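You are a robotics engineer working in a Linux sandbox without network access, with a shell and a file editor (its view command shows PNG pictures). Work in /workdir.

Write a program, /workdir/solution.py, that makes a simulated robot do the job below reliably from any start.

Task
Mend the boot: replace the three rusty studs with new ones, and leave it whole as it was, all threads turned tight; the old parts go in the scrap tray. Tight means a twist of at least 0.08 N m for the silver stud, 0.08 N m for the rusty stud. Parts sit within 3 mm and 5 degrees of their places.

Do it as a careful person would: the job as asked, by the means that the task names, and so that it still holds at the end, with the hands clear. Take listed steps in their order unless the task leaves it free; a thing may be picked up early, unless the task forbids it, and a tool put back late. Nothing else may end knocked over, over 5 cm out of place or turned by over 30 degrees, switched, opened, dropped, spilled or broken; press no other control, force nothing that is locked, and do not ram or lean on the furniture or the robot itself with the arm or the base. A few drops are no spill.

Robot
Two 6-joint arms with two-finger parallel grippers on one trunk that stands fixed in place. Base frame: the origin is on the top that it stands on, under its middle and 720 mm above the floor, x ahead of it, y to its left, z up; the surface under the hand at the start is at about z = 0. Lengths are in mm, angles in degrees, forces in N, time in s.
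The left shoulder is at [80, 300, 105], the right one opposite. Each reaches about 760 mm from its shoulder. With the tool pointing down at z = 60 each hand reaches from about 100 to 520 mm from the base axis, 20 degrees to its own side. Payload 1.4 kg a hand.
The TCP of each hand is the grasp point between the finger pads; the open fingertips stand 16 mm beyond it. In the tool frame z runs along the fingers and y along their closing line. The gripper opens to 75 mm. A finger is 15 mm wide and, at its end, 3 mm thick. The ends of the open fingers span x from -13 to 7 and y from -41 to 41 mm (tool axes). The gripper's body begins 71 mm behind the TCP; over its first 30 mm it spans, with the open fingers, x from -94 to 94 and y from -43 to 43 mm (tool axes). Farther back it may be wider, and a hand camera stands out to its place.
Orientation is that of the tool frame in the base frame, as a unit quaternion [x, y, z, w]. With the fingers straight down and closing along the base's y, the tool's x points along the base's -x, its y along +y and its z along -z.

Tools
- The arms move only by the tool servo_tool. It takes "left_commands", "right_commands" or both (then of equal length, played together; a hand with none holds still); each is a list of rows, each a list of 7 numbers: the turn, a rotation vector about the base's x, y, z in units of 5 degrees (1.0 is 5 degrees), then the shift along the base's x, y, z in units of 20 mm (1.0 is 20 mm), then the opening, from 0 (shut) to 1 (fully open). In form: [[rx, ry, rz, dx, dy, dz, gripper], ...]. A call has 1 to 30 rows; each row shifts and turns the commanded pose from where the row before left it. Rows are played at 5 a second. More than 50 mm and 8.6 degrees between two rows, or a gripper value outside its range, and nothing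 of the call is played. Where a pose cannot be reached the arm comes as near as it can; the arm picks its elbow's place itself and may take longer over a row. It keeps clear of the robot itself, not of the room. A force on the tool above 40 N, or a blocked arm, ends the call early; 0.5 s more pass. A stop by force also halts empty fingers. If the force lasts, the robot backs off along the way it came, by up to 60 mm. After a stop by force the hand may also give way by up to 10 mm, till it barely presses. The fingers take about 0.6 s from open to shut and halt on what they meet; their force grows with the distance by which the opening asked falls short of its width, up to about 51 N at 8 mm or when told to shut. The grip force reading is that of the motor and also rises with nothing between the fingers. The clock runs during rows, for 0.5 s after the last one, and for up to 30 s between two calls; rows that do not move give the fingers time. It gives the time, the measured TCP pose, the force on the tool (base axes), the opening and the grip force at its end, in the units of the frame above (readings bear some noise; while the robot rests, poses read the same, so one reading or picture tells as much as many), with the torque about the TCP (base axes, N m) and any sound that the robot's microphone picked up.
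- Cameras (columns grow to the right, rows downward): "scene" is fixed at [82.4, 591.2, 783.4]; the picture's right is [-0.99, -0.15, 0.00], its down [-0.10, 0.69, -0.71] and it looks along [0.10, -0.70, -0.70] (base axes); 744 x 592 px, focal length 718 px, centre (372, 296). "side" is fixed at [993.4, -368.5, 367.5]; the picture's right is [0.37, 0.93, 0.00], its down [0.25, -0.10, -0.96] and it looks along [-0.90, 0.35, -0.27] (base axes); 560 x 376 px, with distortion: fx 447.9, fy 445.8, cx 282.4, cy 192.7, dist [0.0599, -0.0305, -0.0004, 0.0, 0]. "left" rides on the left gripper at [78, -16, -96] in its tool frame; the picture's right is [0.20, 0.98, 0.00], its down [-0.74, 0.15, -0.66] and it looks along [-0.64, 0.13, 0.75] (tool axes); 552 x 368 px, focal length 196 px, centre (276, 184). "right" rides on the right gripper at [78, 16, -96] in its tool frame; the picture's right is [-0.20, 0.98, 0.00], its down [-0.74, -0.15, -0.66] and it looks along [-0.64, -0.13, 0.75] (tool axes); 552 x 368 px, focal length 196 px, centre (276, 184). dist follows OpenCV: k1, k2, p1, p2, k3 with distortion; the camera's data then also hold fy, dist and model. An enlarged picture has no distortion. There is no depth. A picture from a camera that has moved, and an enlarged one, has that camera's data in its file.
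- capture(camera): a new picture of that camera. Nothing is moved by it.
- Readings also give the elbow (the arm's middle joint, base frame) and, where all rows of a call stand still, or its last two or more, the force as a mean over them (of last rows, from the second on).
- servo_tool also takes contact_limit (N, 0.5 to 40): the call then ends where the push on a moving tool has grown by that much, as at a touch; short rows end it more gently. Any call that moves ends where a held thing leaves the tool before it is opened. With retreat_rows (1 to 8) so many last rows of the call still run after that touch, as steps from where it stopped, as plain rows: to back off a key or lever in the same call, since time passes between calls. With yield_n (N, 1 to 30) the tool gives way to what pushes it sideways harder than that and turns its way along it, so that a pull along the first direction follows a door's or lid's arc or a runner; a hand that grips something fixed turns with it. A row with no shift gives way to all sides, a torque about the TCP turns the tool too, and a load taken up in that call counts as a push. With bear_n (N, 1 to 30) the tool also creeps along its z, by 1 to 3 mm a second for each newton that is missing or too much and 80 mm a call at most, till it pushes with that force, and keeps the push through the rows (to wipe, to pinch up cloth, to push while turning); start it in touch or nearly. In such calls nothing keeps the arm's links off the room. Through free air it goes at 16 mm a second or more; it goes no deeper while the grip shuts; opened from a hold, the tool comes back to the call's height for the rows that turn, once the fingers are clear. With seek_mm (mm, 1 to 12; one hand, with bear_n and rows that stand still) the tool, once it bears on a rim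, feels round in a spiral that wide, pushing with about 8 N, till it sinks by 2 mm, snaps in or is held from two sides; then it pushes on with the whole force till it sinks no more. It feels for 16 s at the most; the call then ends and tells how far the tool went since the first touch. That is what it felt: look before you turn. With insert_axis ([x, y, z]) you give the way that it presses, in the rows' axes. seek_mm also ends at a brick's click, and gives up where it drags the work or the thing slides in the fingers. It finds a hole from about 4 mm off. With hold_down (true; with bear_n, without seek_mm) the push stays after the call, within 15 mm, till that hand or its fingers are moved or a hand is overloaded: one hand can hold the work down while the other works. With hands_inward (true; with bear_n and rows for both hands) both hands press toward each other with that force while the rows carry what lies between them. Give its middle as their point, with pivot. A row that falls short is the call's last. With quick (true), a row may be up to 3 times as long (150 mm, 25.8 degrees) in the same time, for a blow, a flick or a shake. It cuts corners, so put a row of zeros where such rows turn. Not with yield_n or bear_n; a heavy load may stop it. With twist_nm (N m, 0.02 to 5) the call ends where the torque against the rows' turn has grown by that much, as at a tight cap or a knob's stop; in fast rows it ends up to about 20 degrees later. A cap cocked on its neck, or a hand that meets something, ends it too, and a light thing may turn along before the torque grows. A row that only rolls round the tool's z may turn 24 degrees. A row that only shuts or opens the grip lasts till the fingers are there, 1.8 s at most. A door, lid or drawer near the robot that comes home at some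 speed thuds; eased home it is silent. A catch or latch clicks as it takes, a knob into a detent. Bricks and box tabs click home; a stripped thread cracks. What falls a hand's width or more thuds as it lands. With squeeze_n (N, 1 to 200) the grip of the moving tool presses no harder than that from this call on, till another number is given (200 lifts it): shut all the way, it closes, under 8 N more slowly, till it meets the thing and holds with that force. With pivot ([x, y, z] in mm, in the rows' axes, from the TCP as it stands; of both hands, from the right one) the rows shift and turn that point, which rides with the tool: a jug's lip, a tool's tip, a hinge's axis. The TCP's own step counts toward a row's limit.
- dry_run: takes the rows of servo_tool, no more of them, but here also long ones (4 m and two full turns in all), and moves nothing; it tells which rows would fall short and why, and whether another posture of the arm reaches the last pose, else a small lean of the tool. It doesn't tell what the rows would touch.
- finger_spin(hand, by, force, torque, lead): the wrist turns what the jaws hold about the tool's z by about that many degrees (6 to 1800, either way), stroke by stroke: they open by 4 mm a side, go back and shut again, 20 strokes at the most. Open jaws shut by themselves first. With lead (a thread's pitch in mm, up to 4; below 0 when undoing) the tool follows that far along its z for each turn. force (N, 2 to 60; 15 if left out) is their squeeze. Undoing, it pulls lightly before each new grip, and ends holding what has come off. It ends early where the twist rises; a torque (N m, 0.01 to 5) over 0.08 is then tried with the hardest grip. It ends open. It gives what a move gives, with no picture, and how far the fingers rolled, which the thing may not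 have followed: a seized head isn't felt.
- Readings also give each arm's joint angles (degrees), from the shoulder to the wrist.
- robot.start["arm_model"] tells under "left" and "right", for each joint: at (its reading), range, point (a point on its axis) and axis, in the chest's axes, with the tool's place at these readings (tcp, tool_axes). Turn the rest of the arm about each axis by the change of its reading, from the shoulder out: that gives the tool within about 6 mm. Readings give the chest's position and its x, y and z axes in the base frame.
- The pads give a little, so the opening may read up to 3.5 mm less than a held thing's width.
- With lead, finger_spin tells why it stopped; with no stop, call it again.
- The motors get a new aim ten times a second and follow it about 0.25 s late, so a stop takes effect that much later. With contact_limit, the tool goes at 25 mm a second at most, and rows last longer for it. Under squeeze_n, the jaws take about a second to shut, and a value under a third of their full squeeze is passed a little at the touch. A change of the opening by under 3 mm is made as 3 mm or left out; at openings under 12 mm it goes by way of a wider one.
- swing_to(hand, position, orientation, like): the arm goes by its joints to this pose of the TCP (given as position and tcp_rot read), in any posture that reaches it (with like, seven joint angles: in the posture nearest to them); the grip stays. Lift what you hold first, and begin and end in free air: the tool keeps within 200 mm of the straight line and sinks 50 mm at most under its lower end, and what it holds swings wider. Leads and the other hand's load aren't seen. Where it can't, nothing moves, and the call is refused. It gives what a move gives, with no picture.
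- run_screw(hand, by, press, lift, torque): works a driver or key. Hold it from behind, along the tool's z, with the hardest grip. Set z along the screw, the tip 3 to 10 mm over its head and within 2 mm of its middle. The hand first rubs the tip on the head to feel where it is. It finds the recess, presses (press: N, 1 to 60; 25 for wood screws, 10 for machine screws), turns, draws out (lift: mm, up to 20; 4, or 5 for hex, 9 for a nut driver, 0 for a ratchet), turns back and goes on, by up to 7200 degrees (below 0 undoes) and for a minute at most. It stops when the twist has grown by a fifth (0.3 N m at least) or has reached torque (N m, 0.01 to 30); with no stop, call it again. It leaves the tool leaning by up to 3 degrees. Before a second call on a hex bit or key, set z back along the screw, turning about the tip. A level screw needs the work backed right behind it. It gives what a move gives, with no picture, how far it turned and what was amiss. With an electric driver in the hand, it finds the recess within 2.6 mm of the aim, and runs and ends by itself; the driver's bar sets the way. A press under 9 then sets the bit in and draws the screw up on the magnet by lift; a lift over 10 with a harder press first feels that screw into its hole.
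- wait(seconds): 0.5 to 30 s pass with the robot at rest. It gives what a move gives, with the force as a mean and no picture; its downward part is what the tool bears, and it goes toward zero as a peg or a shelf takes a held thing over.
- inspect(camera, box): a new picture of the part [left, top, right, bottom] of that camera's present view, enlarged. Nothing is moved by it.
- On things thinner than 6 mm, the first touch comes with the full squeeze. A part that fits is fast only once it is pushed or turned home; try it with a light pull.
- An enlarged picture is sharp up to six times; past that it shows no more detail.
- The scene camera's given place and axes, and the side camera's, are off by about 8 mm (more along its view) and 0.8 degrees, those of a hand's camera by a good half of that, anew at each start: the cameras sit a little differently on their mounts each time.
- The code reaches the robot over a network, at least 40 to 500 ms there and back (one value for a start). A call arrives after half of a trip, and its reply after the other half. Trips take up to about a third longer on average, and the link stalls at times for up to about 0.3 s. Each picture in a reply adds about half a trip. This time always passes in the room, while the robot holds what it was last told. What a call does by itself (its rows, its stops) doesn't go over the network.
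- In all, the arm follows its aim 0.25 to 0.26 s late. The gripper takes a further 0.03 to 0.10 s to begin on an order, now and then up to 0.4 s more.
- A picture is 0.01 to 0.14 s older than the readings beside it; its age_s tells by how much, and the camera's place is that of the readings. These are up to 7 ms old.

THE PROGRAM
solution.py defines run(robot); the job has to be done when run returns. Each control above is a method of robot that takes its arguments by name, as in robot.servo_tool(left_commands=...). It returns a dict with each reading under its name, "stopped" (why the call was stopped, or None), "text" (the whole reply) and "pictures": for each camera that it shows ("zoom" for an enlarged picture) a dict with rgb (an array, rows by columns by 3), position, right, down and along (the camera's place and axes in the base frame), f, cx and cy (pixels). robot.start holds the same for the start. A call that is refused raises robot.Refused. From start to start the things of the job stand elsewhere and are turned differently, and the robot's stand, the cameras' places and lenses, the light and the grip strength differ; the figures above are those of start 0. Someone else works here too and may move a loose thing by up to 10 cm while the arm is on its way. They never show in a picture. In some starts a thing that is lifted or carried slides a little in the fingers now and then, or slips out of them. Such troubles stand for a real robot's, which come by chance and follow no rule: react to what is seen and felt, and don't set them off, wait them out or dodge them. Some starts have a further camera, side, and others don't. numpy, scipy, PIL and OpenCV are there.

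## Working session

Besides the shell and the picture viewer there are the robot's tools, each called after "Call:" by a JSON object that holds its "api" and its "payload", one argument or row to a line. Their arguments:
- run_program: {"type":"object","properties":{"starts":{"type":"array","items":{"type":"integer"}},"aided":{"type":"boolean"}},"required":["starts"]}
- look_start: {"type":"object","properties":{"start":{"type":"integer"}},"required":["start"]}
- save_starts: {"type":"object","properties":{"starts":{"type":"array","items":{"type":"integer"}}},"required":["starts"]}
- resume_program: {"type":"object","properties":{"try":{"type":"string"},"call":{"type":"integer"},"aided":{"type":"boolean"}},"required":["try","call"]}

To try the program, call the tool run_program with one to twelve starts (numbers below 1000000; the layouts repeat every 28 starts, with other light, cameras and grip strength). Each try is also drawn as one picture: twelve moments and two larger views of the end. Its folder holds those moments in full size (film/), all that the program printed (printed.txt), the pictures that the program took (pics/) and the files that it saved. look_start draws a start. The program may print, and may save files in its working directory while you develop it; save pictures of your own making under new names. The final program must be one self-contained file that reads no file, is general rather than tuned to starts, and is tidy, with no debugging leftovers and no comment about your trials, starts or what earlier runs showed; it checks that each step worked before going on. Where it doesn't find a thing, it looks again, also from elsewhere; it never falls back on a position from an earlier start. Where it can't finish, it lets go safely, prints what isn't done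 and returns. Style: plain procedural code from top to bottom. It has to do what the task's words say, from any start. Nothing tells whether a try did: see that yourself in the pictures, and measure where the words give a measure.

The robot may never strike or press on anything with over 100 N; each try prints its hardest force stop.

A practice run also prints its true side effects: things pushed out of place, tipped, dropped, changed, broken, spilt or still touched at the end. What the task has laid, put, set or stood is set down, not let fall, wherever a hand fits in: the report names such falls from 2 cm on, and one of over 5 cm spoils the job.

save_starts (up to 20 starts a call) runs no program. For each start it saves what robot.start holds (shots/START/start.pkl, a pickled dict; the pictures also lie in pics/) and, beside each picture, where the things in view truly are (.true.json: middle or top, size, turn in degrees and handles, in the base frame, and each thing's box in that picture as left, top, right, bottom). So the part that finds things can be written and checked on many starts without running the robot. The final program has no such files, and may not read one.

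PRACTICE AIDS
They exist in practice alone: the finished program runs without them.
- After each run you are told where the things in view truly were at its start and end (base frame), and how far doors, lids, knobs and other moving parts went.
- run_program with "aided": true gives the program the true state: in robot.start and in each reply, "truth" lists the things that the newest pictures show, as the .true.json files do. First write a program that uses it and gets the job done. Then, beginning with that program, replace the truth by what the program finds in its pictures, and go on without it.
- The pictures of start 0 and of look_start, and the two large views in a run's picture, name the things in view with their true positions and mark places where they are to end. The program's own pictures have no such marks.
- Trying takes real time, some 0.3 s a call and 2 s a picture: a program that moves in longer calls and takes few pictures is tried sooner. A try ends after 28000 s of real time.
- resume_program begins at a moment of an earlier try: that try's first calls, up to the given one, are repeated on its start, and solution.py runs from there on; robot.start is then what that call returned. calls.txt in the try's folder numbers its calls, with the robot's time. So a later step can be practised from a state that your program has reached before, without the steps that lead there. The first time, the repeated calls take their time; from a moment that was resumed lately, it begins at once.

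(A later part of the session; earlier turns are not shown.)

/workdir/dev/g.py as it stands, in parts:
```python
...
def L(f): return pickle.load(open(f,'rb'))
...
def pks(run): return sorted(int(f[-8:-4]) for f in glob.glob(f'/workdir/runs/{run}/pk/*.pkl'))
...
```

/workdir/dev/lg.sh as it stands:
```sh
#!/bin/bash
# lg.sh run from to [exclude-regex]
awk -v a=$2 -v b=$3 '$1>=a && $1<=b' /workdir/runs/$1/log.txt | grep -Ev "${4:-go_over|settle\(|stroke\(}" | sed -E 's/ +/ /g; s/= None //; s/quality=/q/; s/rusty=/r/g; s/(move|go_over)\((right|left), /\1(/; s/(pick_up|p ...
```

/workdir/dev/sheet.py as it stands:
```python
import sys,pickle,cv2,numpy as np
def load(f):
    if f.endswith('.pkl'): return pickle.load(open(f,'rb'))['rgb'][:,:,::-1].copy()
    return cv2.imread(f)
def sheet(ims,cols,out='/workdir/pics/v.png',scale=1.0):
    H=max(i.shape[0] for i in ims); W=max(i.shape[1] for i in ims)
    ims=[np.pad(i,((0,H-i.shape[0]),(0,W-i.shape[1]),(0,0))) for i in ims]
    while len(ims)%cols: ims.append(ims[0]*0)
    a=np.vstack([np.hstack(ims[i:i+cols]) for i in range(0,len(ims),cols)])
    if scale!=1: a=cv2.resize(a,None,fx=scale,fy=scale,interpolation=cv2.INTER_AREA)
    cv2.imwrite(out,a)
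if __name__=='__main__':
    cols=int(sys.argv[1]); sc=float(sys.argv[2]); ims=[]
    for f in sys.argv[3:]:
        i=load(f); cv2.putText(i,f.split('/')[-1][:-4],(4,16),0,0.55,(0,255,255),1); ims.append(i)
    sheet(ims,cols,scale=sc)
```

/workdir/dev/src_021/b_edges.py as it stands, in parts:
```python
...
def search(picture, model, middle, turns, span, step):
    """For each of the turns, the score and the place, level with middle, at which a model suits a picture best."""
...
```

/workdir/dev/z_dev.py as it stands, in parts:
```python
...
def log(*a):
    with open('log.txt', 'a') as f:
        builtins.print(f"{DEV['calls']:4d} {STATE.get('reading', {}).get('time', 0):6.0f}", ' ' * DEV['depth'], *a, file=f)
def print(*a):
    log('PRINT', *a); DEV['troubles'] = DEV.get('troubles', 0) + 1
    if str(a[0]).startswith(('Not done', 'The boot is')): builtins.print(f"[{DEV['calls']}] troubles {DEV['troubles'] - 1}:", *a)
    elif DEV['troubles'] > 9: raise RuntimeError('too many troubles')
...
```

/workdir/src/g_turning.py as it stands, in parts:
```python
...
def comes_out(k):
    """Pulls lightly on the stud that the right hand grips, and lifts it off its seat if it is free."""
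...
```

```bash
cd /workdir; cat src/h_carrying.py src/i_job.py
```

```text
# ---------------------------------------------------------------- carrying studs
# Only a grip aslant from the dome's side lets the hand, leaning the other way, hold a stud upright. Where there is no
# room for that grip, the stud is first taken from above and laid down where there is.

ASLANT = np.array([1.0, 0, 12.5])   # where the hexagon's middle is in a slanting grip


def finger_tips(R, width):
    """Height of the lowest fingertip over the TCP."""
    return (np.array([[x, side * (width / 2 + 3), 16] for x in (-6, 6) for side in (-1, 1)]) @ R[2]).min()


def slanting_grips(p, axis):
    rise = np.degrees(np.arcsin(np.clip(axis[2], -1, 1)))
    turns = [((47 - slant) / 3, facing(heading(axis), rise - slant)) for slant in (47, 44, 41, 39)]
    return [(cost, p - R @ ASLANT, R, OPEN) for cost, R in turns]


def upright_grips(p, axis, floor):
    """Grips from above at every yaw; those with the dome toward the camera, upright and well open cost least."""
    options = []
    for turn in range(0, 360, 15):
        for lean, sideways in ((0, 0), (12, 0), (-12, 0), (25, 0), (-25, 0), (0, 12), (0, -12)):
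            R = spin(heading(axis) + turn) @ rot([sideways, -lean, 0]) @ DOWN
            ahead, behind = extent(axis, R[:, 1]), extent(axis, -R[:, 1])
            middle = p + axis * [1, 1, 0] + R[:, 1] * ((ahead - behind) / 2 - axis * [1, 1, 0] @ R[:, 1])
            for play in (7, 4):
                width = round(ahead + behind + 2 * play)
                depth = min(12.5, (floor + 3.5 - middle[2] - finger_tips(R, width)) / -R[2, 2])
                cost = min(3.0, abs(turn - 180) / 10, 1.5 + abs(wrap(turn)) / 10) + abs(lean) / 12 + abs(sideways) / 6 + (7 - play) * 0.7
                options.append((cost, middle - depth * R[:, 2], R, width))
    return options


def plan_grip(stud, near=None):
    """The best grip on a lying stud, if possible with the tool's axes near these; for a new stud, a slanting one where there is room."""
    p, axis = stud['p'] - stud['drift'], stud['R'][:, 2]
    floor = ground(p)
    options = upright_grips(p, axis, floor)
    if not stud['rusty']:
        options += [(cost - (11 if 'laid' in stud else 7), *rest) for cost, *rest in slanting_grips(p, axis)]
    if near is not None:
        options = [(cost + min(3.0, np.linalg.norm(rotvec(R @ near.T)) / 10), p, R, width) for cost, p, R, width in options]
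    grip = choose('right', options, floor, studs=stud['neighbours'], rise=20) or choose('right', options, floor, rise=10)
    if not grip:
        raise Trouble('there is no room to grip a stud')
    return grip[0] + stud['drift'], grip[1], grip[2]


def look_again(stud, span):
    """The stud as seen from where the hand is now. A slight change of its place is put down to the arm's errors, as drift."""
    drift = stud.get('drift', np.zeros(3))
    seen = lying_stud(stud['p'], stud['R'], span, drift)
    change = seen['p'] - stud['p']
    if seen['rusty'] != stud['rusty'] or seen['quality'] < (0.28 if np.linalg.norm(change) < 6 else 0.36):
        raise Trouble('a stud is not where it was seen')
    if 'drift' in stud and np.linalg.norm(change[:2]) < 10:
        drift = drift + change
    return dict(stud, **seen, drift=np.r_[drift[:2], np.clip(seen['high'], -12, 12)])


def floor_spots(picture):
    return stud_spots(picture, 13, False)[:8] + stud_spots(picture, 13, True)[:3]


def pick_up(stud):
    """Takes a lying stud with the right hand, looking at it anew from lower and lower down."""
    STATE['tried'].append(stud['p'])
    if 'laid' not in stud:
        hover('right', stud['p'])
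        picture = survey()
        stud = look_again(stud, 25)
        stud['neighbours'] = [p for p in floor_spots(picture) if np.linalg.norm(p - stud['p']) > 20]
    p, R, width = plan_grip(stud)
    open_to('right', width)
    height = None
    for _ in range(5):
        if height is None:
            height = 40
            travel('right', p + UP * height, R)
        stud = look_again(stud, 14 if height < 40 else 20)
        p, R, width = plan_grip(stud, R)
        p_now, R_now = tool('right')
        if np.linalg.norm((p - p_now)[:2]) > 18 or np.linalg.norm(rotvec(R @ R_now.T)) > 20:
            height = None
        elif height > 20:
            height = 20
            move('right', p + UP * height, R, speed=12)
        else:
            break
    else:
        raise Trouble('no grip on a stud could be settled on')
    open_to('right', width)
    move('right', p + 14 * UP, R, speed=10)
    settle('right', p + 14 * UP + R @ ON_HEX, R, ON_HEX, 1.3, 3)
    move('right', p, R, speed=4, free=False)
    if tool('right')[0][2] > p[2] + 2:
        move('right', p - 2 * UP, R, speed=4, free=False)
    if tool('right')[0][2] > p[2] + 3.5:
        raise Trouble('the fingers met something beside a stud')
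    if shut('right', 25) < 12:
        raise Trouble('the fingers missed a stud')
    note_held(stud['p'], stud['R'], stud['rusty'])
    move('right', tool('right')[0] + 24 * UP, R, speed=8)
    measure_held()


def lowered(place, R):
    """The tool position that has the held stud over a place, with it or the fingers on the floor there, and the stud's fall from it."""
    middle, axes = STATE['held']
    bottom = R[2] @ middle - extent(R @ axes[:, 2], -UP)
    fall = max(0.0, bottom - finger_tips(R, 24))
    return place - R @ middle * [1, 1, 0] + UP * (fall - bottom), fall


def let_go():
    """Opens the fingers round a stud that has been set down and lifts them clear. Returns the stud's pose."""
    pose = held_pose()
    open_to('right', reading('right', 'grip_width') + 11)
    STATE['held'] = None
    p, R = tool('right')
    move('right', p + 26 * UP, R, speed=8)
    return pose


def set_down(p, R):
    """Lowers the held stud toward a tool pose until the floor stops it, and lets go. Returns the stud's pose."""
    held_pose()
    move('right', p + 8 * UP, R, speed=12)
    for height in np.arange(3, -22, -3.5):
        before = tool('right')[0][2]
        move('right', p + UP * height, R, speed=4, free=False)
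        if tool('right')[0][2] > max(before - 1.2, p[2] + height + 3):
            move('right', tool('right')[0] - UP, R, free=False)
            return let_go()
    raise Trouble('the floor was not felt under a stud')


def stations(picture, spots):
    """Free places near the right arm's foot and on the rack."""
    places = [np.r_[POSTS[-1][:2], 0] + spin(yaw) @ [distance, 0, 0] for distance in (135, 165, 195, 225) for yaw in range(-60, 41, 20)]
    places = [p for p in places if outside_box(p, BOARD, 0, BOARD_HALF) > 25 and outside_box(p, BOOT, 0, LAST_HALF) > 60]
    places += [BOARD['p'] + BOARD['R'] @ np.r_[RACK_MIDDLE + [x, 0], RACK_HEIGHT] for x in (-62, -25, 25, 62)]
    return [p for p in places if in_view(picture, p) and outside_box(p, TRAY, 0, TRAY_HALF) > 25
            and all(np.linalg.norm((p - other)[:2]) > 40 for other in spots)]


def plan_laying(places, spots):
    """The tool pose that lays the held stud level on one of the places, if possible so that it can be taken aslant."""
    axis = DOWN @ STATE['held'][1][:, 2]
    level = spin(-heading(axis)) @ turn_onto(axis, axis * [1, 1, 0] + [1e-3, 0, 0]) @ DOWN
    turns = [(cost + abs(sideways) / 10, rot([sideways, -rise, 0]) @ level)
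             for cost, rise in ((0, 3), (3, 20), (9, -20), (11, -38)) for sideways in (0, 15, -15)] + [(16, spin(-heading(axis)) @ DOWN)]
    options, away = [], np.arange(84, 277, 12)
    for place in places:
        yaws = bearing('right', place) + away
        grips = [choose('right', slanting_grips(place + 8.5 * UP, spin(yaw)[:, 0]), place[2], studs=spots, rise=20) for yaw in yaws]
        merits = np.array([grip[3] if grip else -6 for grip in grips])
        merits = np.minimum(merits, np.convolve(np.pad(merits, 1, constant_values=-6), [0.35, 0.3, 0.35], 'valid')) - abs(away - 180) / 60
        for yaw, merit in zip(yaws, merits):
            for cost, R in turns:
                p, fall = lowered(place, spin(yaw) @ R)
                options.append((cost + fall - merit, p, spin(yaw) @ R, OPEN))
    pose = choose('right', options, BOARD_HEIGHT + RACK_HEIGHT, studs=spots, rise=15)
    if not pose:
        raise Trouble('there is no room to lay a stud down')
    return pose[:2]


def lay_down():
    """Lays the held stud down near the right arm's foot, and returns it as it is seen to lie."""
    travel('right', *aloft('right', -10, 140))
    picture = survey()
    spots = floor_spots(picture)
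    measure_held()
    p, R = plan_laying(stations(picture, spots), spots)
    travel('right', p + 35 * UP, R)
    p, R = set_down(p, R)
    return look_again(dict(p=p, R=R, rusty=STATE['held rusty'], laid=True, neighbours=spots), 22)


def plan_standing(k):
    """The tool's axes with which the right hand can stand its stud in a seat's hole, or None."""
    middle, axes = STATE['held']
    upright = turn_onto(DOWN @ axes[:, 2], UP) @ DOWN
    if upright[2, 2] > -0.55 or upright[2] @ middle - TIP > finger_tips(upright, 17) - 1.5:
        return None
    turns = [spin(yaw + 90 - heading(upright[:, 1])) @ upright for yaw in range(0, 360, 8)]
    options = [(abs(wrap(heading(R[:, 1]) - 90 - bearing('right', seat(k)))) / 45, seat(k, TIP) - R @ middle, R, OPEN) for R in turns]
    pose = choose('right', options, SOLE_HEIGHT, k, rise=8)
    return pose and pose[1]


def sight_tip():
    """Sights the held stud and the boot under it. Returns the place of the stud's tip in tool axes."""
    close_up = measure_held()
    if not close_up:
        raise Trouble('the stud in the fingers is not seen clearly')
    sight_boot('right', close_up)
    middle, axes = STATE['held']
    return middle - TIP * axes[:, 2]


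def stand_in_hole(k):
    """Sets the held stud upright in a seat's hole, and lets go once the hole is felt and seen to hold it."""
    view_boot('right', k)
    measure_held()
    R = plan_standing(k)
    if R is None:
        raise Trouble('the stud sits badly in the fingers')
    travel('right', seat(k, TIP + 28) - R @ STATE['held'][0], R)
    for height in (12, 5, 5, 5, 5):
        tip = sight_tip()
        R = turn_onto(held_pose()[1][:, 2], UP) @ tool('right')[1]
        if R[2, 2] > -0.52:
            raise Trouble('the stud has turned in the fingers')
        move('right', seat(k, height) - R @ tip, R, speed=8)
        if height > 5:
            continue
        tip, along, ends = sight_tip(), np.cross(R[:, 1], UP), []
        settle('right', seat(k, 2.5), R, tip, 1.0, 3)
        for shift in (0, 4, -5, 5):
            move('right', seat(k, -2.5) + shift * along - R @ tip, R, speed=2.5, free=False)
            ends.append(tool('right')[0])
        move('right', (ends[-1] + ends[-2]) / 2 - 1.5 * UP, R, free=False)
        tip = sight_tip()
        error = tool('right')[0] + tool('right')[1] @ tip - seat(k)
        if np.linalg.norm(ends[-1] - ends[-2]) < 4 and abs(error @ R[:, 1]) < 1.2 and abs(error @ along) < 3 and error[2] < 1.5:
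            STATE['seats'][k] = 'loose'
            let_go()
            return
        move('right', seat(k, 6) - R @ tip, R, speed=8)
    raise Trouble('the stud did not find its hole')


def draw_out(k):
    """Takes the stud that stands loose in a seat's hole with the right hand."""
    view_boot('right', k)
    stud = seated_stud('right', k, THREAD) or dict(flats=0.0)
    options = [(abs(wrap(yaw - stud['flats'], 60)) / 10 + lean / 20, *on_stud(k, yaw, lean, THREAD - lean / 24), OPEN)
               for yaw in bearing('right', seat(k)) + np.arange(-40, 41, 5) for lean in range(0, 46, 5)]
    grip = choose('right', options, SOLE_HEIGHT, k, rise=10)
    if not grip:
        raise Trouble('the old stud is out of reach')
    p, R = (grip[0] - BOOT['p']) @ BOOT['R'], BOOT['R'].T @ grip[1]
    open_to('right', OPEN)
    travel('right', grip[0] + 26 * UP, grip[1])
    for height in (12, 0):
        sight_boot('right')
        move('right', BOOT['p'] + BOOT['R'] @ p + UP * height, BOOT['R'] @ R, speed=8)
    settle('right', BOOT['p'] + BOOT['R'] @ (p + R @ ON_HEX), BOOT['R'] @ R, ON_HEX, 1.3, 2)
    if shut('right', 30) < 14 or not comes_out(k):
        raise Trouble('the old stud did not come out')


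def view_tray():
    """Brings the right hand high above the tray. Returns the places of the rusty studs in it."""
    for _ in range(4):
        hover('right', TRAY['p'], 15)
        picture = look('right')
        if not spot(TRAY, picture):
            find(TRAY)
        elif np.linalg.norm((TRAY['p'] - tool('right')[0])[:2]) < 50:
            places, colours, seen = top_view(picture, TRAY['p'] - UP * (TRAY_DEPTH - LYING_HEIGHT), 100, 1.0)
            rust = (is_rust(colours) & seen & (outside_box(places, TRAY, 0, TRAY_HALF) < 0)).astype(np.uint8)
            _, _, sizes, middles = cv2.connectedComponentsWithStats(cv2.morphologyEx(rust, cv2.MORPH_OPEN, np.ones((3, 3))))
            return [places[int(y), int(x)] for (x, y), area in zip(middles[1:], sizes[1:, 4]) for _ in range(int(area / 330 + 0.7))]
    raise Trouble('the scrap tray is not where it was seen')


def put_in_tray():
    """Sets the held stud down on a free part of the tray's floor."""
    others = view_tray()
    measure_held()
    floor, yaw, options = TRAY['p'] - UP * TRAY_DEPTH, bearing('right', TRAY['p']), []
    for place in floor + grid(TRAY['R'].T[:2], [40, 20], [20, 20]):
        cost = sum(max(0.0, 45 - np.linalg.norm((place - other)[:2])) / 3 for other in others) + np.linalg.norm(place - floor) / 50
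        for turn in (0, 40, -40):
            for lean in (0, 12, 25):
                p, fall = lowered(place, facing(yaw + turn, lean))
                options.append((cost + fall / 2 + (abs(turn) + 2 * lean) / 40, p, facing(yaw + turn, lean), OPEN))
    pose = choose('right', options, floor[2], studs=others)
    if not pose:
        raise Trouble('the scrap tray is out of reach')
    p, R = pose[:2]
    travel('right', p + 60 * UP, R)
    if share_of(look('right'), is_green, np.r_[(p + R @ STATE['held'][0])[:2], floor[2]], 18) < 0.7:
        raise Trouble('the scrap tray has been moved')
    set_down(p, R)


# ---------------------------------------------------------------- the job


def get_bearings():
    """Finds the boot, its rusty studs, the board and the tray."""
    find(BOOT)
    shares = np.full(len(SEATS), np.nan)
    for k in (4, 3, 5, 2, 1, 0):
        if np.isnan(shares[k]):
            picture = view_boot('right', k)
            for j in range(len(SEATS)):
                if in_view(picture, seat(j, 10) + 8 * BALL).all():
                    shares[j] = share_of(picture, is_rust, seat(j, 10), 5)
    if np.isnan(shares).any() or (shares > 0.3).sum() != WORN:
        raise Trouble('the rusty studs are not seen clearly')
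    STATE['seats'] = ['rusty' if share > 0.3 else 'silver' for share in shares]
    find(BOARD)
    find(TRAY)
    survey()


def take_out(k):
    """Brings the stud of a seat into the tray."""
    if STATE['seats'][k] != 'empty':
        unscrew(k)
    if STATE['seats'][k] != 'empty':
        draw_out(k)
    if holding():
        put_in_tray()


def gather_scrap(count):
    """Sees that so many rusty studs are in the tray, and fetches any that fell on the way."""
    for _ in range(count + 1):
        if not holding():
            missing = count - len(view_tray())
            if missing <= 0:
                return
            pick_up(find_loose(True, missing))
        put_in_tray()
    raise Trouble('a rusty stud is missing from the tray')


def put_in(k):
    """Fetches a new stud and screws it tight into a seat."""
    if STATE['seats'][k] == 'empty':
        if not holding():
            pick_up(find_loose(False, STATE['seats'].count('empty')))
        for _ in range(4):
            held_pose()
            if plan_standing(k) is not None:
                break
            pick_up(lay_down())
        stand_in_hole(k)
    screw_in(k)


def attempt(step, *arguments, tries=5):
    """Runs a step until it works, with the hands made free in between. Tells whether it worked."""
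    for _ in range(tries):
        try:
            for hand in ARM:
                if ARM[hand]['opening'] == 0 and not (hand == 'right' and holding()):
                    open_to(hand, OPEN)
            step(*arguments)
            return True
        except Trouble as trouble:
            print(f'{step.__name__}: {trouble}')
    return False


def free_hand():
    if holding():
        lay_down()


def clear_hands():
    for hand in ARM:
        if not ARM[hand]['parked']:
            park(hand)


def mend():
    """Does as much of the job as can be done. Returns what is left undone."""
    if not attempt(get_bearings):
        return ['the boot, the board or the tray was not found']
    worn, emptied = [k for k, state in enumerate(STATE['seats']) if state == 'rusty'], []
    for k in worn:
        if attempt(free_hand):
            attempt(take_out, k)
        if STATE['seats'][k] == 'empty':
            emptied.append(k)
            attempt(gather_scrap, len(emptied), tries=3)
    for k in emptied:
        if attempt(free_hand):
            attempt(put_in, k, tries=8)
    undone = [f'seat {k + 1} has no tight new stud' for k in worn if STATE['seats'][k] != 'silver']
    if not (attempt(free_hand) and attempt(gather_scrap, len(emptied), tries=2)):
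        undone.append('a rusty stud is not in the tray')
    return undone


def run(robot):
    STATE.update(robot=robot, reading=robot.start, seats=['unknown'] * len(SEATS), spread=FIRST_SPREAD.copy(), held=None, cups=[], tried=[])
    for hand in ARM:
        set_up_arm(hand)
        calibrate_camera(hand)
    undone = mend()
    attempt(free_hand)
    attempt(clear_hands)
    print('Not done: ' + '; '.join(undone) if undone else 'The boot is mended.')
```

```bash
cd /workdir; cat dev/z_dev.py dev/g.py dev/b.sh dev/tr.sh dev/l.sh dev/v.py dev/ed.py; ls dev runs | head -150
```

```text
# ======== development only ========
import pickle, builtins, time, os, functools, traceback
np.set_printoptions(precision=1, suppress=True, linewidth=220)
DEV = dict(calls=0, depth=0, truth={}, t0=time.time())
def log(*a):
    with open('log.txt', 'a') as f:
        builtins.print(f"{DEV['calls']:4d} {STATE.get('reading', {}).get('time', 0):6.0f}", ' ' * DEV['depth'], *a, file=f)
def print(*a):
    log('PRINT', *a); DEV['troubles'] = DEV.get('troubles', 0) + 1
    if str(a[0]).startswith(('Not done', 'The boot is')): builtins.print(f"[{DEV['calls']}] troubles {DEV['troubles'] - 1}:", *a)
    elif DEV['troubles'] > 9: raise RuntimeError('too many troubles')
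def _plain(x):
    if isinstance(x, dict): return {k: _plain(v) for k, v in x.items() if k not in ('robot', 'reading') and not (isinstance(k, tuple) and k[0] == 'gradient')}
    if callable(x): return ('FUNC', x.__name__)
    return x
def _live(x):
    if isinstance(x, dict): return {k: _live(v) for k, v in x.items()}
    if isinstance(x, tuple) and len(x) == 2 and isinstance(x[0], str) and x[0] == 'FUNC': return globals()[x[1]]
    return x
def snapshot():
    return dict(_plain(dict(STATE=STATE, ARM=ARM, BOOT=BOOT, BOARD=BOARD, TRAY=TRAY)), reading={k: v for k, v in STATE['reading'].items() if k not in ('pictures', 'arm_model')})
def save_state():
    os.makedirs('st', exist_ok=True); pickle.dump(snapshot(), open(f"st/{DEV['calls']:04d}.pkl", 'wb'))
def load_state(robot, run, n):
    d = pickle.load(open(f'/workdir/runs/{run}/st/{n:04d}.pkl', 'rb'))
    for name in ('STATE', 'ARM', 'BOOT', 'BOARD', 'TRAY'): globals()[name].update(_live(d[name]))
    STATE.update(robot=robot, reading=d['reading']); DEV['calls'] = n
def brief(x):
    if isinstance(x, dict):
        if 'rgb' in x: return 'pic'
        if 'name' in x: return x['name']
        if 'greatest' in x and DEV.get('plan') is x: return 'plan'
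        if 'greatest' in x: DEV['plan'] = x
        return '{' + ' '.join(f'{k}={brief(v)}' for k, v in x.items() if k not in ('neighbours',)) + '}'
    if isinstance(x, np.ndarray) and x.shape == (3, 3): return f'<y{heading(x[:, 1]) - 90:.0f} z{np.round(x[:, 2], 2).tolist()}>'.replace(', ', ',')
    if isinstance(x, np.ndarray): return str(np.round(x, 1).tolist()).replace(', ', ',') if x.size < 13 else f'arr{x.shape}'
    if isinstance(x, (list, tuple)): return '(' + ', '.join(brief(v) for v in x) + ')' if len(x) < 9 else f'list{len(x)}'
    if isinstance(x, (float, np.floating)): return f'{x:.2f}'
    return getattr(x, '__name__', str(x))
def show(h, tag=''):
    r = STATE['reading']; p, R = tool(h)
    return f"{tag} {h[0]} {brief(p)} {brief(R)} F{r[h + '_force']} Tz{r[h + '_wrist_torque'][2]} w{r[h + '_grip_width']} g{r[h + '_finger_force']} {r.get('stopped') or ''}"
def true_stud(p):
    T = [t for t in DEV['truth'].get('now', []) if t['name'].endswith(' stud')]
    if not T: return ''
    t = min(T, key=lambda t: np.linalg.norm(np.array(t['centre']) - p))
    if np.linalg.norm(np.array(t['centre']) - p) > 30: return 'TRUE none'
    return f"TRUE {t['name'][:-5]} {t['centre']} yaw{t['yaw']} tilt{t['tilt']} z{t['foot_top_z']}"
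_call = call
def call(name, **k):
    try: r = _call(name, **k)
    except Trouble:
        log('REFUSED', name); raise
    DEV['calls'] += 1
    if r.get('truth'): DEV['truth']['now'] = r['truth']
    if r.get('stopped'): log('STOP', r['stopped'][:150])
    snd = [s for s in r.get('text', '').split('\n') if 'sound' in s.lower() or 'heard' in s.lower()]
    if snd: log('SOUND', snd)
    odd = [s[:200] for s in r.get('text', '').split('\n') if 'reach' in s or 'blocked' in s]
    if odd and name == 'servo_tool': log('ODD', odd)
    return r
_look = look
def look(hand, *a, **k):
    pic = _look(hand, *a, **k); os.makedirs('pk', exist_ok=True)
    d = _plain(pic); d['rgb'] = cv2.imencode('.png', pic['rgb'])[1]; d['hidden'] = cv2.imencode('.png', pic['hidden'])[1]
    pickle.dump(dict(d, hand=hand, state=snapshot(), truth=DEV['truth'].get('now')), open(f"pk/{DEV['calls']:04d}.pkl", 'wb'))
    return pic
def trace(name, enter=False, after=None, save=False):
    if name not in globals(): return
    f = globals()[name]
    @functools.wraps(f)
    def g(*a, **k):
        head = f"{name}({', '.join(brief(x) for x in a)})"
        if save: save_state()
        if enter: log('>', head); DEV['depth'] += 1
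        t = time.process_time()
        try: r = f(*a, **k)
        finally:
            if enter: DEV['depth'] -= 1
        t = time.process_time() - t
        if not enter or r is not None: log(('< ' + name) if enter else head, '=', brief(r), after(r, *a) if after else '', f'cpu{t:.0f}' if t > 1.5 and not enter else '')
        return r
    globals()[name] = g
for _n in 'get_bearings take_out gather_scrap put_in clear_hands unscrew screw_in stand_in_hole draw_out put_in_tray pick_up lay_down find_loose'.split(): trace(_n, True, save=True)
for _n in 'view_tray begin_strokes holds_twist find set_down'.split(): trace(_n, True)
for _n in 'calibrate_camera plan_grip plan_laying plan_standing'.split(): trace(_n)
trace('spot', after=lambda r, t, pic: brief(t['p']))
trace('lying_stud', after=lambda r, *a: true_stud(r['p']))
trace('seated_stud', after=lambda r, h, k, o: true_stud(seat(k, 6)))
trace('measure_held', after=lambda r: brief(STATE['held']) + ' world ' + brief(held_pose()) + true_stud(held_pose()[0]))
trace('comes_out', after=lambda r, k: show('right', '->'))
trace('roll', after=lambda r, plan, *a: show(plan['hand'], '->'))
for _n in 'go_over move shut settle'.split(): trace(_n, after=lambda r, h, *a: show(h, '->'))
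trace('stroke', after=lambda r, plan, *a: 'out%.2f ' % plan['out'] + true_stud(seat(plan['k'], 6)))
_refind = refind
def refind(picture):
    r = _refind(picture)
    if r[3] is not None: log('refind q%.2f' % r[2], 'd', brief(r[0] - BOOT['p']), brief(rotvec(r[1] @ BOOT['R'].T)))
    return r
_spot_cup = spot_cup
def spot_cup(picture):
    n = brief(STATE['cups']); _spot_cup(picture)
    if n != brief(STATE['cups']): log('cups', brief(STATE['cups']))
_run = run
def run(robot):
    try: main(robot)
    except Exception:
        log(traceback.format_exc()); builtins.print(DEV['calls'], traceback.format_exc()[-200:])
    save_state(); log('END real', round(time.time() - DEV['t0']), 'cpu', round(time.process_time()))
main = _run
import sys,glob,json,pickle,time; sys.path.insert(0,'/workdir/dev')
from sheet import sheet
for f in sorted(glob.glob('/workdir/src/[a-y]_*.py')): exec(compile(open(f).read(), f, 'exec'))
np.set_printoptions(precision=2, suppress=True, linewidth=200)
def L(f): return pickle.load(open(f,'rb'))
def truth(s):
    T={}
    for f in glob.glob(f'/workdir/shots/{s}/pics/*.true.json'):
        d=json.load(open(f)); d=d if isinstance(d,list) else d.get('things',d)
        for t in d:
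            if 'centre' in t: T[(t['name'],tuple(t['centre']))]=t
    return list(T.values())
def setup(s):
    STATE['reading']=L(f'/workdir/shots/{s}/start.pkl')
    for h in ARM: set_up_arm(h)
    T=truth(s)
    for thing,name in ((BOOT,'football boot'),(BOARD,'stud board'),(TRAY,'scrap tray')):
        t=([t for t in T if t['name']==name] or [dict(centre=[900,900],yaw=0)])[0]; thing.update(p=np.r_[t['centre'][:2],thing['height']],R=spin(t['yaw']))
    STATE.update(held=None,seats=['rusty','silver','silver','rusty','rusty','silver'],cups=[],tried=[],spread=FIRST_SPREAD.copy())
    return T
def draw(pic, E, im=None, col=(0, 255, 0), k=1):
    if im is None:
        im = (255 * (pic['rgb'][:, :, ::-1] / 255.) ** 0.75).astype(np.uint8)
        if k != 1: im = cv2.resize(im, None, fx=k, fy=k, interpolation=cv2.INTER_CUBIC)
    for u in project(pic, E[:, :3]) * k: cv2.circle(im, (int(u[0]), int(u[1])), 1 if k > 1 else 0, col, -1)
    return im
def _live(x):
    if isinstance(x, dict): return {k: _live(v) for k, v in x.items()}
    if isinstance(x, tuple) and len(x) == 2 and isinstance(x[0], str) and x[0] == 'FUNC': return globals().get(x[1])
    return x
def restore(d):
    for name in ('STATE', 'ARM', 'BOOT', 'BOARD', 'TRAY'): globals()[name].update(_live(d[name]))
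    STATE['reading']=d['reading']
def load_st(run,n): restore(L(f'/workdir/runs/{run}/st/{n:04d}.pkl'))
def pk(run,n):
    d=L(f'/workdir/runs/{run}/pk/{n:04d}.pkl'); restore(d['state'])
    d['rgb']=cv2.imdecode(d['rgb'],-1); d['hidden']=cv2.imdecode(d['hidden'],-1); return d
def pks(run): return sorted(int(f[-8:-4]) for f in glob.glob(f'/workdir/runs/{run}/pk/*.pkl'))
def bgr(pic,text=''):
    im=(255 * (pic['rgb'][:, :, ::-1] / 255.) ** 0.75).astype(np.uint8); cv2.putText(im,str(text),(4,16),0,0.55,(0,255,255),1); return im
S19 = (2, 8, 9, 10, 12, 15, 16, 21, 23, 26)
#!/bin/bash
cd /workdir; cat src/[a-y]_*.py dev/z_dev.py "$@" > solution.py; python3 -m py_compile solution.py
#!/bin/bash
# tr.sh RUN : the troubles of each start
for d in /workdir/runs/$1_start*; do echo "== ${d##*start} $(tail -n1 $d/log.txt | sed -E 's/ +/ /g')"; grep -E "PRINT|STOP|SOUND|ODD|REFUSED" $d/log.txt | grep -v "torque grew" | sed -E 's/ +/ /g; s/PRINT //; s/^ ?([0-9]+) [0-9]+/\1/' | cut -c1-${W:-120} | awk '{n=$1; k=$0; sub(/^[0-9]+/,"",k); if(k==p){s=s" "n} else {if(s)print "   also"s; print; s=""}; p=k} END{if(s)print "   also"s}'; done
#!/bin/bash
# l.sh RUN from to [exclude]  (compact)
W=400 /workdir/dev/lg.sh $1 $2 $3 "${4:-settle\(|stroke\(|roll\(|refind|spot\(|cups}" | sed -E 's/^ ?([0-9]+) [0-9]+/\1/; s/ g[0-9.]+ $//; s/ Tz[^ ]+//; s/, /,/g; s/-0([],])/0\1/g; s/\.0([],])/\1/g; s/> (pick_up|set_down)\(.*/> \1/' | cut -c1-${W:-200}
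# usage: v.py run cols scale n n n ...   (draws boot/board edges as believed on whole pictures)
from g import *
run,cols,sc=sys.argv[1],int(sys.argv[2]),float(sys.argv[3]); ims=[]
for n in sys.argv[4:]:
    pic=pk(run,int(n.rstrip('bBh'))); im=bgr(pic,n)
    if n[-1]=='b': draw(pic,visible(pic,boot_model,BOOT['p'],BOOT['R']),im)
    if n[-1]=='B':
        spot(BOARD,pic); spot(TRAY,pic); draw(pic,visible(pic,board_model,BOARD['p'],BOARD['R']),im); draw(pic,visible(pic,tray_model,TRAY['p'],TRAY['R']),im,(0,0,255))
    if n[-1]=='h':
        measure_held.__globals__['look']=lambda *a: pic
        measure_held(); draw(pic,visible(pic,stud_model,*held_pose()),im)
    ims.append(im)
sheet(ims,cols,scale=sc)
def sub(f, a, b, n=1):
    s = open(f).read(); assert s.count(a) >= 1, (f, a); open(f, 'w').write(s.replace(a, b) if n == 0 else s.replace(a, b, n))
def cut(f, a, b, new):
    s = open(f).read(); i = s.index(a); j = s.index(b, i) if b else len(s); open(f, 'w').write(s[:i] + new + s[j:])
A, B, C, D, E, F, G, H, I = ['/workdir/src/' + n + '.py' for n in 'a_arm b_edges c_models d_sight e_ways f_finding g_turning h_carrying i_job'.split()]
dev:
b.sh
ctl.py
e1.py
e10.py
e11.py
e12.py
e13.py
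e14.py
e15.py
e16.py
e17.py
e18.py
e2.py
e3.py
e4.py
e5.py
e6.py
e7.py
e8.py
e9.py
ed.py
g.py
h.py
l.sh
lg.sh
lib.py
lying.pkl
mk.sh
old_x_exp.py
old_z_dev.py
sheet.py
sight_021_start1.pkl
sight_021_start12.pkl
sight_021_start2.pkl
sight_021_start23.pkl
sight_021_start3.pkl
sight_021_start8.pkl
src_020
src_021
t1.py
t10.py
t11.py
t12.py
t13.py
t14.py
t15.py
t16.py
t17.py
t18.py
t19.py
t2.py
t20.py
t21.py
t22.py
t23.py
t24.py
t25.py
t26.py
t27.py
t28.py
t29.py
t3.py
t30.py
t31.py
t32.py
t4.py
t40.py
t41.py
t42.py
t43.py
t44.py
t45.py
t46.py
t47.py
t5.py
t6.py
t7.py
t8.py
t9.py
tr.sh
tz.py
v.py
vis.py
z_dev.py

runs:
002_start1
004_start0
005_start0
006_start1
007_start3
008_start0
008_start3
009_start0
010_start0
011_start0
012_start0
013_start0
013_start1
014_start0
015_start0
015_start1
015_start2
016_start0
017_start0
018_start0
019_start10
019_start12
019_start15
019_start16
019_start2
019_start21
019_start23
019_start26
019_start8
019_start9
020_start0
020_start1
020_start2
021_start1
021_start12
021_start2
021_start23
021_start3
021_start8
022_start2
023_start2
024_start29
024_start30
024_start31
024_start33
024_start36
024_start40
024_start45
024_start46
024_start51
024_start53
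```

```bash
cd /workdir; dev/tr.sh 024; W=220 dev/l.sh 024_start30 255 330 "settle\(|refind|spot\(|cups"
```

```text
== 29  864 1573 END real 2290 cpu 52
864 The boot is mended.
== 30  667 1077 END real 1663 cpu 49
303 STOP stopped in row 12 (right hand): the held thing left the tool; the commanded pose is now the measured one
303 take_out: stopped in row 12 (right hand): the held thing left the tool; the commanded pose is now the measured one
318 STOP stopped in row 12 (right hand): the held thing left the tool; the commanded pose is now the measured one
318 take_out: stopped in row 12 (right hand): the held thing left the tool; the commanded pose is now the measured one
333 STOP stopped in row 12 (right hand): the held thing left the tool; the commanded pose is now the measured one
333 take_out: stopped in row 12 (right hand): the held thing left the tool; the commanded pose is now the measured one
347 STOP stopped in row 12 (right hand): the held thing left the tool; the commanded pose is now the measured one
347 take_out: stopped in row 12 (right hand): the held thing left the tool; the commanded pose is now the measured one
360 STOP stopped in row 12 (right hand): the held thing left the tool; the commanded pose is now the measured one
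360 take_out: stopped in row 12 (right hand): the held thing left the tool; the commanded pose is now the measured one
667 Not done: seat 5 has no tight new stud
== 31  377 600 END real 936 cpu 46
350 put_in: a place is out of reach
   also 353 356 359 362 365 368 371
374 free_hand: a place is out of reach
   also 377
== 33  782 1308 END real 1941 cpu 143
687 put_in: a stud is not where it was seen
   also 698 710 723 737 753 766 779
782 Not done: seat 5 has no tight new stud
== 36  969 1368 END real 2099 cpu 150
111 take_out: the old stud did not come out
617 put_in: the fingers met something beside a stud
681 put_in: the stud in the fingers is not seen clearly
855 put_in: the fingers met something beside a stud
   also 879 905
917 put_in: a stud is not where it was seen
943 put_in: the fingers met something beside a stud
954 put_in: a stud is not where it was seen
   also 969
== 40  750 1223 END real 1892 cpu 140
520 put_in: the fingers missed the stud
   also 539
600 put_in: a place is out of reach
643 put_in: the fingers met something beside a stud
655 put_in: a stud is not where it was seen
679 put_in: the fingers met something beside a stud
695 put_in: a place is out of reach
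710 put_in: a stud is not where it was seen
734 put_in: the fingers met something beside a stud
750 put_in: a place is out of reach
== 45  971 1410 END real 2202 cpu 129
733 put_in: a place is out of reach
887 put_in: a stud is not where it was seen
   also 896
910 put_in: a place is out of reach
921 put_in: a stud is not where it was seen
   also 934
946 put_in: a place is out of reach
957 put_in: a stud is not where it was seen
   also 968
971 Not done: seat 5 has no tight new stud
== 46 1163 2031 END real 2911 cpu 125
484 STOP stopped in row 11 (right hand): the held thing left the tool; the commanded pose is now the measured one
484 SOUND ['heard: thud']
484 put_in: stopped in row 11 (right hand): the held thing left the tool; the commanded pose is now the measured one
808 put_in: a stud is not where it was seen
   also 821 836
1163 The boot is mended.
== 51  634 1062 END real 1590 cpu 68
607 put_in: a place is out of reach
   also 610 613 616 619 622 625 628
631 free_hand: a place is out of reach
   also 634
== 53  752 1181 END real 1778 cpu 122
316 STOP stopped in row 2 (right hand): the held thing left the tool; the commanded pose is now the measured one
316 put_in: stopped in row 2 (right hand): the held thing left the tool; the commanded pose is now the measured one
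349 put_in: a place is out of reach
368 put_in: the fingers met something beside a stud
515 put_in: a place is out of reach
538 put_in: the fingers met something beside a stud
550 put_in: a place is out of reach
569 put_in: the fingers met something beside a stud
581 put_in: a place is out of reach
   also 740 752
255 shut(right,35) = 16.10 -> r [149,-23.3,132.9] <y-48 z[0,0,-1]> F[1.1,2,1.6] w16.1
256 roll(plan,191.78,12,0.50) = False -> r [152.2,-24.7,133.2] <y-169 z[0.01,0,-1]> F[0.5,3.6,0.1] w16.1
256 stroke(plan,1,35,12,0.50) = False out3.22 TRUE rusty [161,-27,124] yaw13.0 tilt0 z[111,136] 
258 roll(plan,-48.52,20) = False -> r [148.4,-24.1,132.5] <y-48 z[0,0,-1]> F[0.7,0.9,1.7] w31.1
261 shut(right,35) = 16.10 -> r [150.1,-24.1,133.8] <y-49 z[0,0,-1]> F[0.4,1.9,0] w16.1
262 roll(plan,191.78,12,0.50) = False -> r [152,-24.9,134.4] <y-168 z[0.01,0.01,-1]> F[-1.4,3.6,1.9] w16.1
262 stroke(plan,1,35,12,0.50) = False out3.89 TRUE rusty [161,-27,124] yaw-107.0 tilt0 z[112,137] 
264 roll(plan,-48.43,20) = False -> r [148.3,-24.8,132.6] <y-48 z[0,0,-1]> F[0.9,3.6,1.2] w31.1
268 shut(right,35) = 16.10 -> r [149.6,-23.8,133.1] <y-48 z[0,0,-1]> F[1,-1.5,-0.3] w16.1
269 roll(plan,191.78,12,0.50) = False -> r [151.6,-24.7,133.3] <y-168 z[0.01,0,-1]> F[-0.3,0,1.6] w16.1
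269 stroke(plan,1,35,12,0.50) = False out4.55 TRUE rusty [161,-27,125] yaw133.0 tilt0 z[113,137] 
270 move([151.6,-24.7,139.3],<y-168 z[0.01,0,-1]>) -> r [151.9,-25.5,133.4] <y-168 z[0.01,0,-1]> F[-0.6,-2.7,-4.4] w16.1
271 move([151.6,-24.7,133.3],<y-168 z[0.01,0,-1]>) -> r [151.8,-24.9,133.6] <y-169 z[0.01,0.01,-1]> F[0.4,3.1,3.4] w16.1
271 comes_out(4) = False -> r [151.8,-24.9,133.6] <y-169 z[0.01,0.01,-1]> F[0.4,3.1,3.4] w16.1
273 roll(plan,-48.43,20) = False -> r [149.3,-24,132.5] <y-49 z[0,0,-1]> F[0.8,0.9,0.1] w31.1
277 shut(right,35) = 16.10 -> r [150.1,-24,133.2] <y-48 z[0,0,-1]> F[-0.3,0,-0.2] w16.1
278 roll(plan,191.78,12,0.50) = False -> r [151.8,-24.8,133.7] <y-168 z[0.01,0,-1]> F[1.3,3.7,0.8] w16.1
278 stroke(plan,1,35,12,0.50) = False out5.22 TRUE rusty [161,-27,126] yaw13.0 tilt0 z[113,138] 
279 move([151.8,-24.8,139.7],<y-168 z[0.01,0,-1]>) -> r [151.3,-25.2,133.8] <y-168 z[0.01,0,-1]> F[-0.5,-1.1,-4.6] w16.1
280 move([151.8,-24.8,133.7],<y-168 z[0.01,0,-1]>) -> r [152.3,-25,133.6] <y-168 z[0.01,0.01,-1]> F[-0.1,2.3,2.4] w16.1
280 comes_out(4) = False -> r [152.3,-25,133.6] <y-168 z[0.01,0.01,-1]> F[-0.1,2.3,2.4] w16.1
282 roll(plan,-48.32,20) = False -> r [149,-24.2,133.2] <y-48 z[-0.01,0,-1]> F[1.1,1.1,1.1] w31.1
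285 shut(right,35) = 16.10 -> r [150.9,-24.7,133.4] <y-48 z[0,0,-1]> F[0.5,0.8,0.7] w16.1
286 roll(plan,191.78,12,0.50) = False -> r [151.1,-25.1,134.4] <y-168 z[0,0,-1]> F[-1.4,-0.3,0] w16.1
286 stroke(plan,1,35,12,0.50) = False out5.89 TRUE rusty [161,-27,127] yaw-107.0 tilt1 z[114,139] 
287 move([151.1,-25.1,140.4],<y-168 z[0,0,-1]>) -> r [150.5,-25.8,137] <y-168 z[0,0,-1]> F[-1.1,-0.5,-1.3] w16.1
288 move([151.1,-25.1,134.4],<y-168 z[0,0,-1]>) -> r [150.9,-25.2,133.5] <y-168 z[0,0,-1]> F[0.2,0.5,2.3] w16.1
288 comes_out(4) = False -> r [150.9,-25.2,133.5] <y-168 z[0,0,-1]> F[0.2,0.5,2.3] w16.1
290 roll(plan,-48.31,20) = False -> r [150.3,-25.4,133.7] <y-48 z[0,0,-1]> F[1.7,2.4,1.9] w31.1
294 shut(right,35) = 16.10 -> r [150.6,-24.8,133.4] <y-48 z[0,0,-1]> F[-0.9,-2.2,-0.2] w16.1
295 roll(plan,191.78,12,0.50) = False -> r [150.4,-24.2,134.9] <y-168 z[0,0,-1]> F[-0.2,3.1,1.4] w16.1
295 stroke(plan,1,35,12,0.50) = False out6.56 TRUE rusty [162,-26,129] yaw132.0 tilt2 z[116,141] 
296 move([150.4,-24.2,140.9],<y-168 z[0,0,-1]>) -> r [150.3,-24.5,137.9] <y-168 z[0,0,-1]> F[-1.2,-3.1,-2.1] w16.1
297 move([150.4,-24.2,134.9],<y-168 z[0,0,-1]>) -> r [149.8,-23.6,134.2] <y-168 z[0,0.01,-1]> F[0.9,2.4,0.4] w16.1
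297 comes_out(4) = False -> r [149.8,-23.6,134.2] <y-168 z[0,0.01,-1]> F[0.9,2.4,0.4] w16.1
299 roll(plan,-48.35,20) = False -> r [150.2,-23.2,134.5] <y-48 z[0,0,-1]> F[1.2,1.4,1.3] w31.1
302 shut(right,35) = 16.10 -> r [150.3,-24.1,134.3] <y-48 z[0,0,-1]> F[0.8,2.1,0.5] w16.1
303 STOP stopped in row 12 (right hand): the held thing left the tool; the commanded pose is now the measured one
303 PRINT take_out: stopped in row 12 (right hand): the held thing left the tool; the commanded pose is now the measured one
304 > take_out(4)
304 > unscrew(4)
304 > begin_strokes(4)
305 go_over([144.5,-43.6,181],<y72 z[0,0,-1]>) -> r [141.5,-42.4,180.9] <y72 z[0,0,-1]> F[0.7,3.1,0.7] w31.1
308 move([151.4,-24.4,160.5],<y72 z[0,0,-1]>) -> r [150,-26.7,160.1] <y71 z[0,0,-1]> F[-1.7,-2.4,-1.8] w31.1
310 seated_stud(right,4,2.75) = {out=4.74 flats=68.81} TRUE rusty [162,-28,126] yaw129.0 tilt0 z[114,138] 
311 move([151.4,-24.2,133.9],<y72 z[0,0,-1]>) -> r [151.4,-25,133.5] <y72 z[0,0,-1]> F[0,-0.2,1.1] w31.1
311 < begin_strokes = {hand=right k=4 lean=0 least=-48.36 greatest=191.64 merit=182.40 yaw=71.64 out=4.74 flats=68.81} 
313 roll(plan,-51.19,20) = False -> r [152.7,-22.9,133.8] <y-51 z[0,0,-1]> F[2.1,0.9,0.9] w31.1
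317 shut(right,35) = 16.10 -> r [151.3,-24.2,132.8] <y-51 z[0,0,-1]> F[2.1,1.3,2] w16.1
318 STOP stopped in row 12 (right hand): the held thing left the tool; the commanded pose is now the measured one
318 PRINT take_out: stopped in row 12 (right hand): the held thing left the tool; the commanded pose is now the measured one
319 > take_out(4)
319 > unscrew(4)
319 > begin_strokes(4)
320 go_over([145,-42.9,181],<y72 z[0,0,-1]>) -> r [143.6,-41.1,180.9] <y72 z[0,0,-1]> F[-0.3,2.5,1.4] w31.1
323 move([152,-23.8,160.5],<y72 z[0,0,-1]>) -> r [152.6,-27.2,160.5] <y72 z[0,0,-1]> F[-1.9,-2.2,-0.4] w31.1
325 seated_stud(right,4,2.75) = {out=5.26 flats=70.29} TRUE rusty [162,-28,126] yaw130.0 tilt0 z[114,138] 
326 move([152.1,-23.8,134.1],<y72 z[0,0,-1]>) -> r [150.8,-25.1,131] <y72 z[0,-0.02,-1]> F[1.2,1.8,0.6] w31.1
326 < begin_strokes = {hand=right k=4 lean=0 least=-48.42 greatest=191.58 merit=182.40 yaw=71.58 out=5.26 flats=70.29} 
328 roll(plan,-49.71,20) = False -> r [153.2,-23.4,134.2] <y-50 z[0,0,-1]> F[0.4,1.3,1.3] w31.1
```

```bash
cd /workdir; cat > dev/t48.py <<'E'
import re,glob
for d in sorted(glob.glob('/workdir/runs/02[14]_start*')):
    Ls=open(d+'/log.txt').read().split('\n'); out=[]
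    for i,l in enumerate(Ls):
        if 'comes_out(' in l:
            res='= True' in l
            j=i-1 if res else i-2
            m=re.search(r'move\(\[([^\]]*)\].*-> r \[([^\]]*)\].* F\[([^\]]*)\]',Ls[j])
            if not m: continue
            z0=float(m[1].split(',')[2])-6; z=float(m[2].split(',')[2]); fz=float(m[3].split(',')[2])
            t=re.search(r'z\[(\d+)',Ls[j-1].split('TRUE')[-1]) if 'TRUE' in Ls[j-1] else None
            out.append(f"{z-z0:.1f}{'*' if res else ''}/{t[1] if t else '-'}/{fz:.0f}")
    print(d[-11:],' '.join(out))
E
python3 dev/t48.py; cat > dev/t49.py <<'E'
# boot truth over time
from g import *
for run in sys.argv[1:]:
    last=None; o=[]
    for n in pks(run):
        d=L(f'/workdir/runs/{run}/pk/{n:04d}.pkl')
        for t in d['truth'] or []:
            if t['name']=='football boot':
                c=np.r_[t['centre'][:2],t['yaw']]
                if last is None or np.abs(c-last).max()>=2: o.append(f"{n}:{c[0]:.0f},{c[1]:.0f},{c[2]:.0f}"); last=c
    print(run,' '.join(o))
E
cd dev; python3 t49.py $(cd ../runs; ls -d 024_*)
```

```text
/021_start1 
021_start12 
/021_start2 
021_start23 
/021_start3 
/021_start8 
024_start29 
024_start30 
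024_start31 
024_start33 
024_start36 
024_start40 
024_start45 
024_start46 
024_start51 
024_start53 
024_start29 6:153,-22,-106 663:154,-26,-107 860:152,-28,-107
024_start30 6:199,50,-98 648:207,43,-98 655:212,37,-98
024_start31 6:196,57,-86
024_start33 6:149,56,-75
024_start36 6:236,24,-44 683:231,13,-50 801:233,13,-50
024_start40 6:306,18,-89 159:311,16,-89 314:312,14,-89 505:311,19,-90 517:306,28,-87 536:301,37,-87
024_start45 6:130,-30,-82 96:129,-28,-82 679:127,-27,-81
024_start46 6:134,44,-94
024_start51 6:176,22,-67
024_start53 6:165,-56,-94
```

```bash
cd /workdir; grep -m3 -B3 "comes_out(" runs/024_start29/log.txt | cut -c1-260; sed -i 's/move\\(\\\[(\[^\\\]\]\*)\\\]\.\*-> r/XX/' dev/t48.py; cat > dev/t48.py <<'E'
import re,glob
for d in sorted(glob.glob('/workdir/runs/02[14]_start*')):
    Ls=[l for l in open(d+'/log.txt').read().split('\n')]; out=[]
    for i,l in enumerate(Ls):
        if 'comes_out(' in l:
            res='= True' in l
            j=i-1 if res else i-2
            m=re.search(r'move\(\[([^\]]*)\].*-> +r \[([^\]]*)\].* F\[([^\]]*)\]',Ls[j])
            if not m: continue
            z0=float(m[1].split(',')[2])-6; z=float(m[2].split(',')[2]); fz=float(m[3].split(',')[2])
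            t=re.search(r'z\[(\d+)',Ls[j-1].split('TRUE')[-1]) if 'TRUE' in Ls[j-1] else None
            out.append(f"{z-z0:.1f}{'*' if res else ''}/{t[1] if t else '-'}/{fz:.0f}")
    print(d[-11:],' '.join(out))
E
python3 dev/t48.py
```

```text
 102    217    settle(right, [163.7,73.5,124.6], <y-255 z[-0.07,0.25,-0.97]>, [0.0,0.0,13.0], 1.30, 2) = None -> r [163.9,70.2,136.9] <y-255 z[-0.07,0.25,-0.97]> F[2.0, 2.4, 1.0] Tz0.0 w31.5 g0.0  
 103    219    shut(right, 30) = 16.20 -> r [163.8,70.2,136.9] <y-255 z[-0.07,0.25,-0.97]> F[0.6, 2.4, 1.5] Tz-0.04 w16.2 g28.6  
 104    220    move(right, [163.8,70.2,142.9], <y-255 z[-0.07,0.25,-0.97]>) = None -> r [164.1,70.0,143.0] <y-256 z[-0.07,0.25,-0.97]> F[-1.1, -1.9, -1.7] Tz-0.03 w16.2 g28.5  
 104    220    comes_out(0) = True -> r [164.1,70.0,143.0] <y-256 z[-0.07,0.25,-0.97]> F[-1.1, -1.9, -1.7] Tz-0.03 w16.2 g28.5  
--
 222    440    settle(right, [182.1,-53.6,124.4], <y28 z[0.15,0.08,-0.98]>, [0.0,0.0,13.0], 1.30, 2) = None -> r [180.6,-54.8,137.1] <y28 z[0.15,0.08,-0.98]> F[-0.1, 1.0, 1.1] Tz0.02 w31.1 g0.1  
 223    442    shut(right, 30) = 16.20 -> r [180.1,-55.3,135.6] <y28 z[0.15,0.08,-0.99]> F[-1.0, 1.1, 0.2] Tz0.0 w16.2 g26.3  
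 224    443    move(right, [180.1,-55.3,141.6], <y28 z[0.15,0.08,-0.99]>) = None -> r [179.1,-56.1,140.9] <y28 z[0.15,0.08,-0.99]> F[-1.2, -3.0, -1.5] Tz0.04 w16.2 g26.5  
 224    443    comes_out(3) = True -> r [179.1,-56.1,140.9] <y28 z[0.15,0.08,-0.99]> F[-1.2, -3.0, -1.5] Tz0.04 w16.2 g26.5  
--
 321    615    stroke(plan, 1, 35, 12, 0.50) = False out4.73 TRUE rusty [106.0, -94.0, 125.0] yaw142.0 tilt0 z[113.0, 137.0] 
 322    616    move(right, [117.3,-94.4,139.9], <y-215 z[-0.09,0.05,-0.99]>) = None -> r [118.4,-95.0,134.3] <y-216 z[-0.09,0.04,-1.0]> F[-0.8, -3.6, -7.9] Tz0.01 w16.2 g29.0  
 323    617    move(right, [117.3,-94.4,133.9], <y-215 z[-0.09,0.05,-0.99]>) = None -> r [116.7,-93.5,134.3] <y-215 z[-0.09,0.05,-0.99]> F[-0.2, 2.2, 1.9] Tz-0.03 w16.2 g29.5  
 323    617    comes_out(4) = False -> r [116.7,-93.5,134.3] <y-215 z[-0.09,0.05,-0.99]> F[-0.2, 2.2, 1.9] Tz-0.03 w16.2 g29.5  
/021_start1 
021_start12 
/021_start2 
021_start23 
/021_start3 
/021_start8 
024_start29 
024_start30 
024_start31 
024_start33 
024_start36 
024_start40 
024_start45 
024_start46 
024_start51 
024_start53 
```

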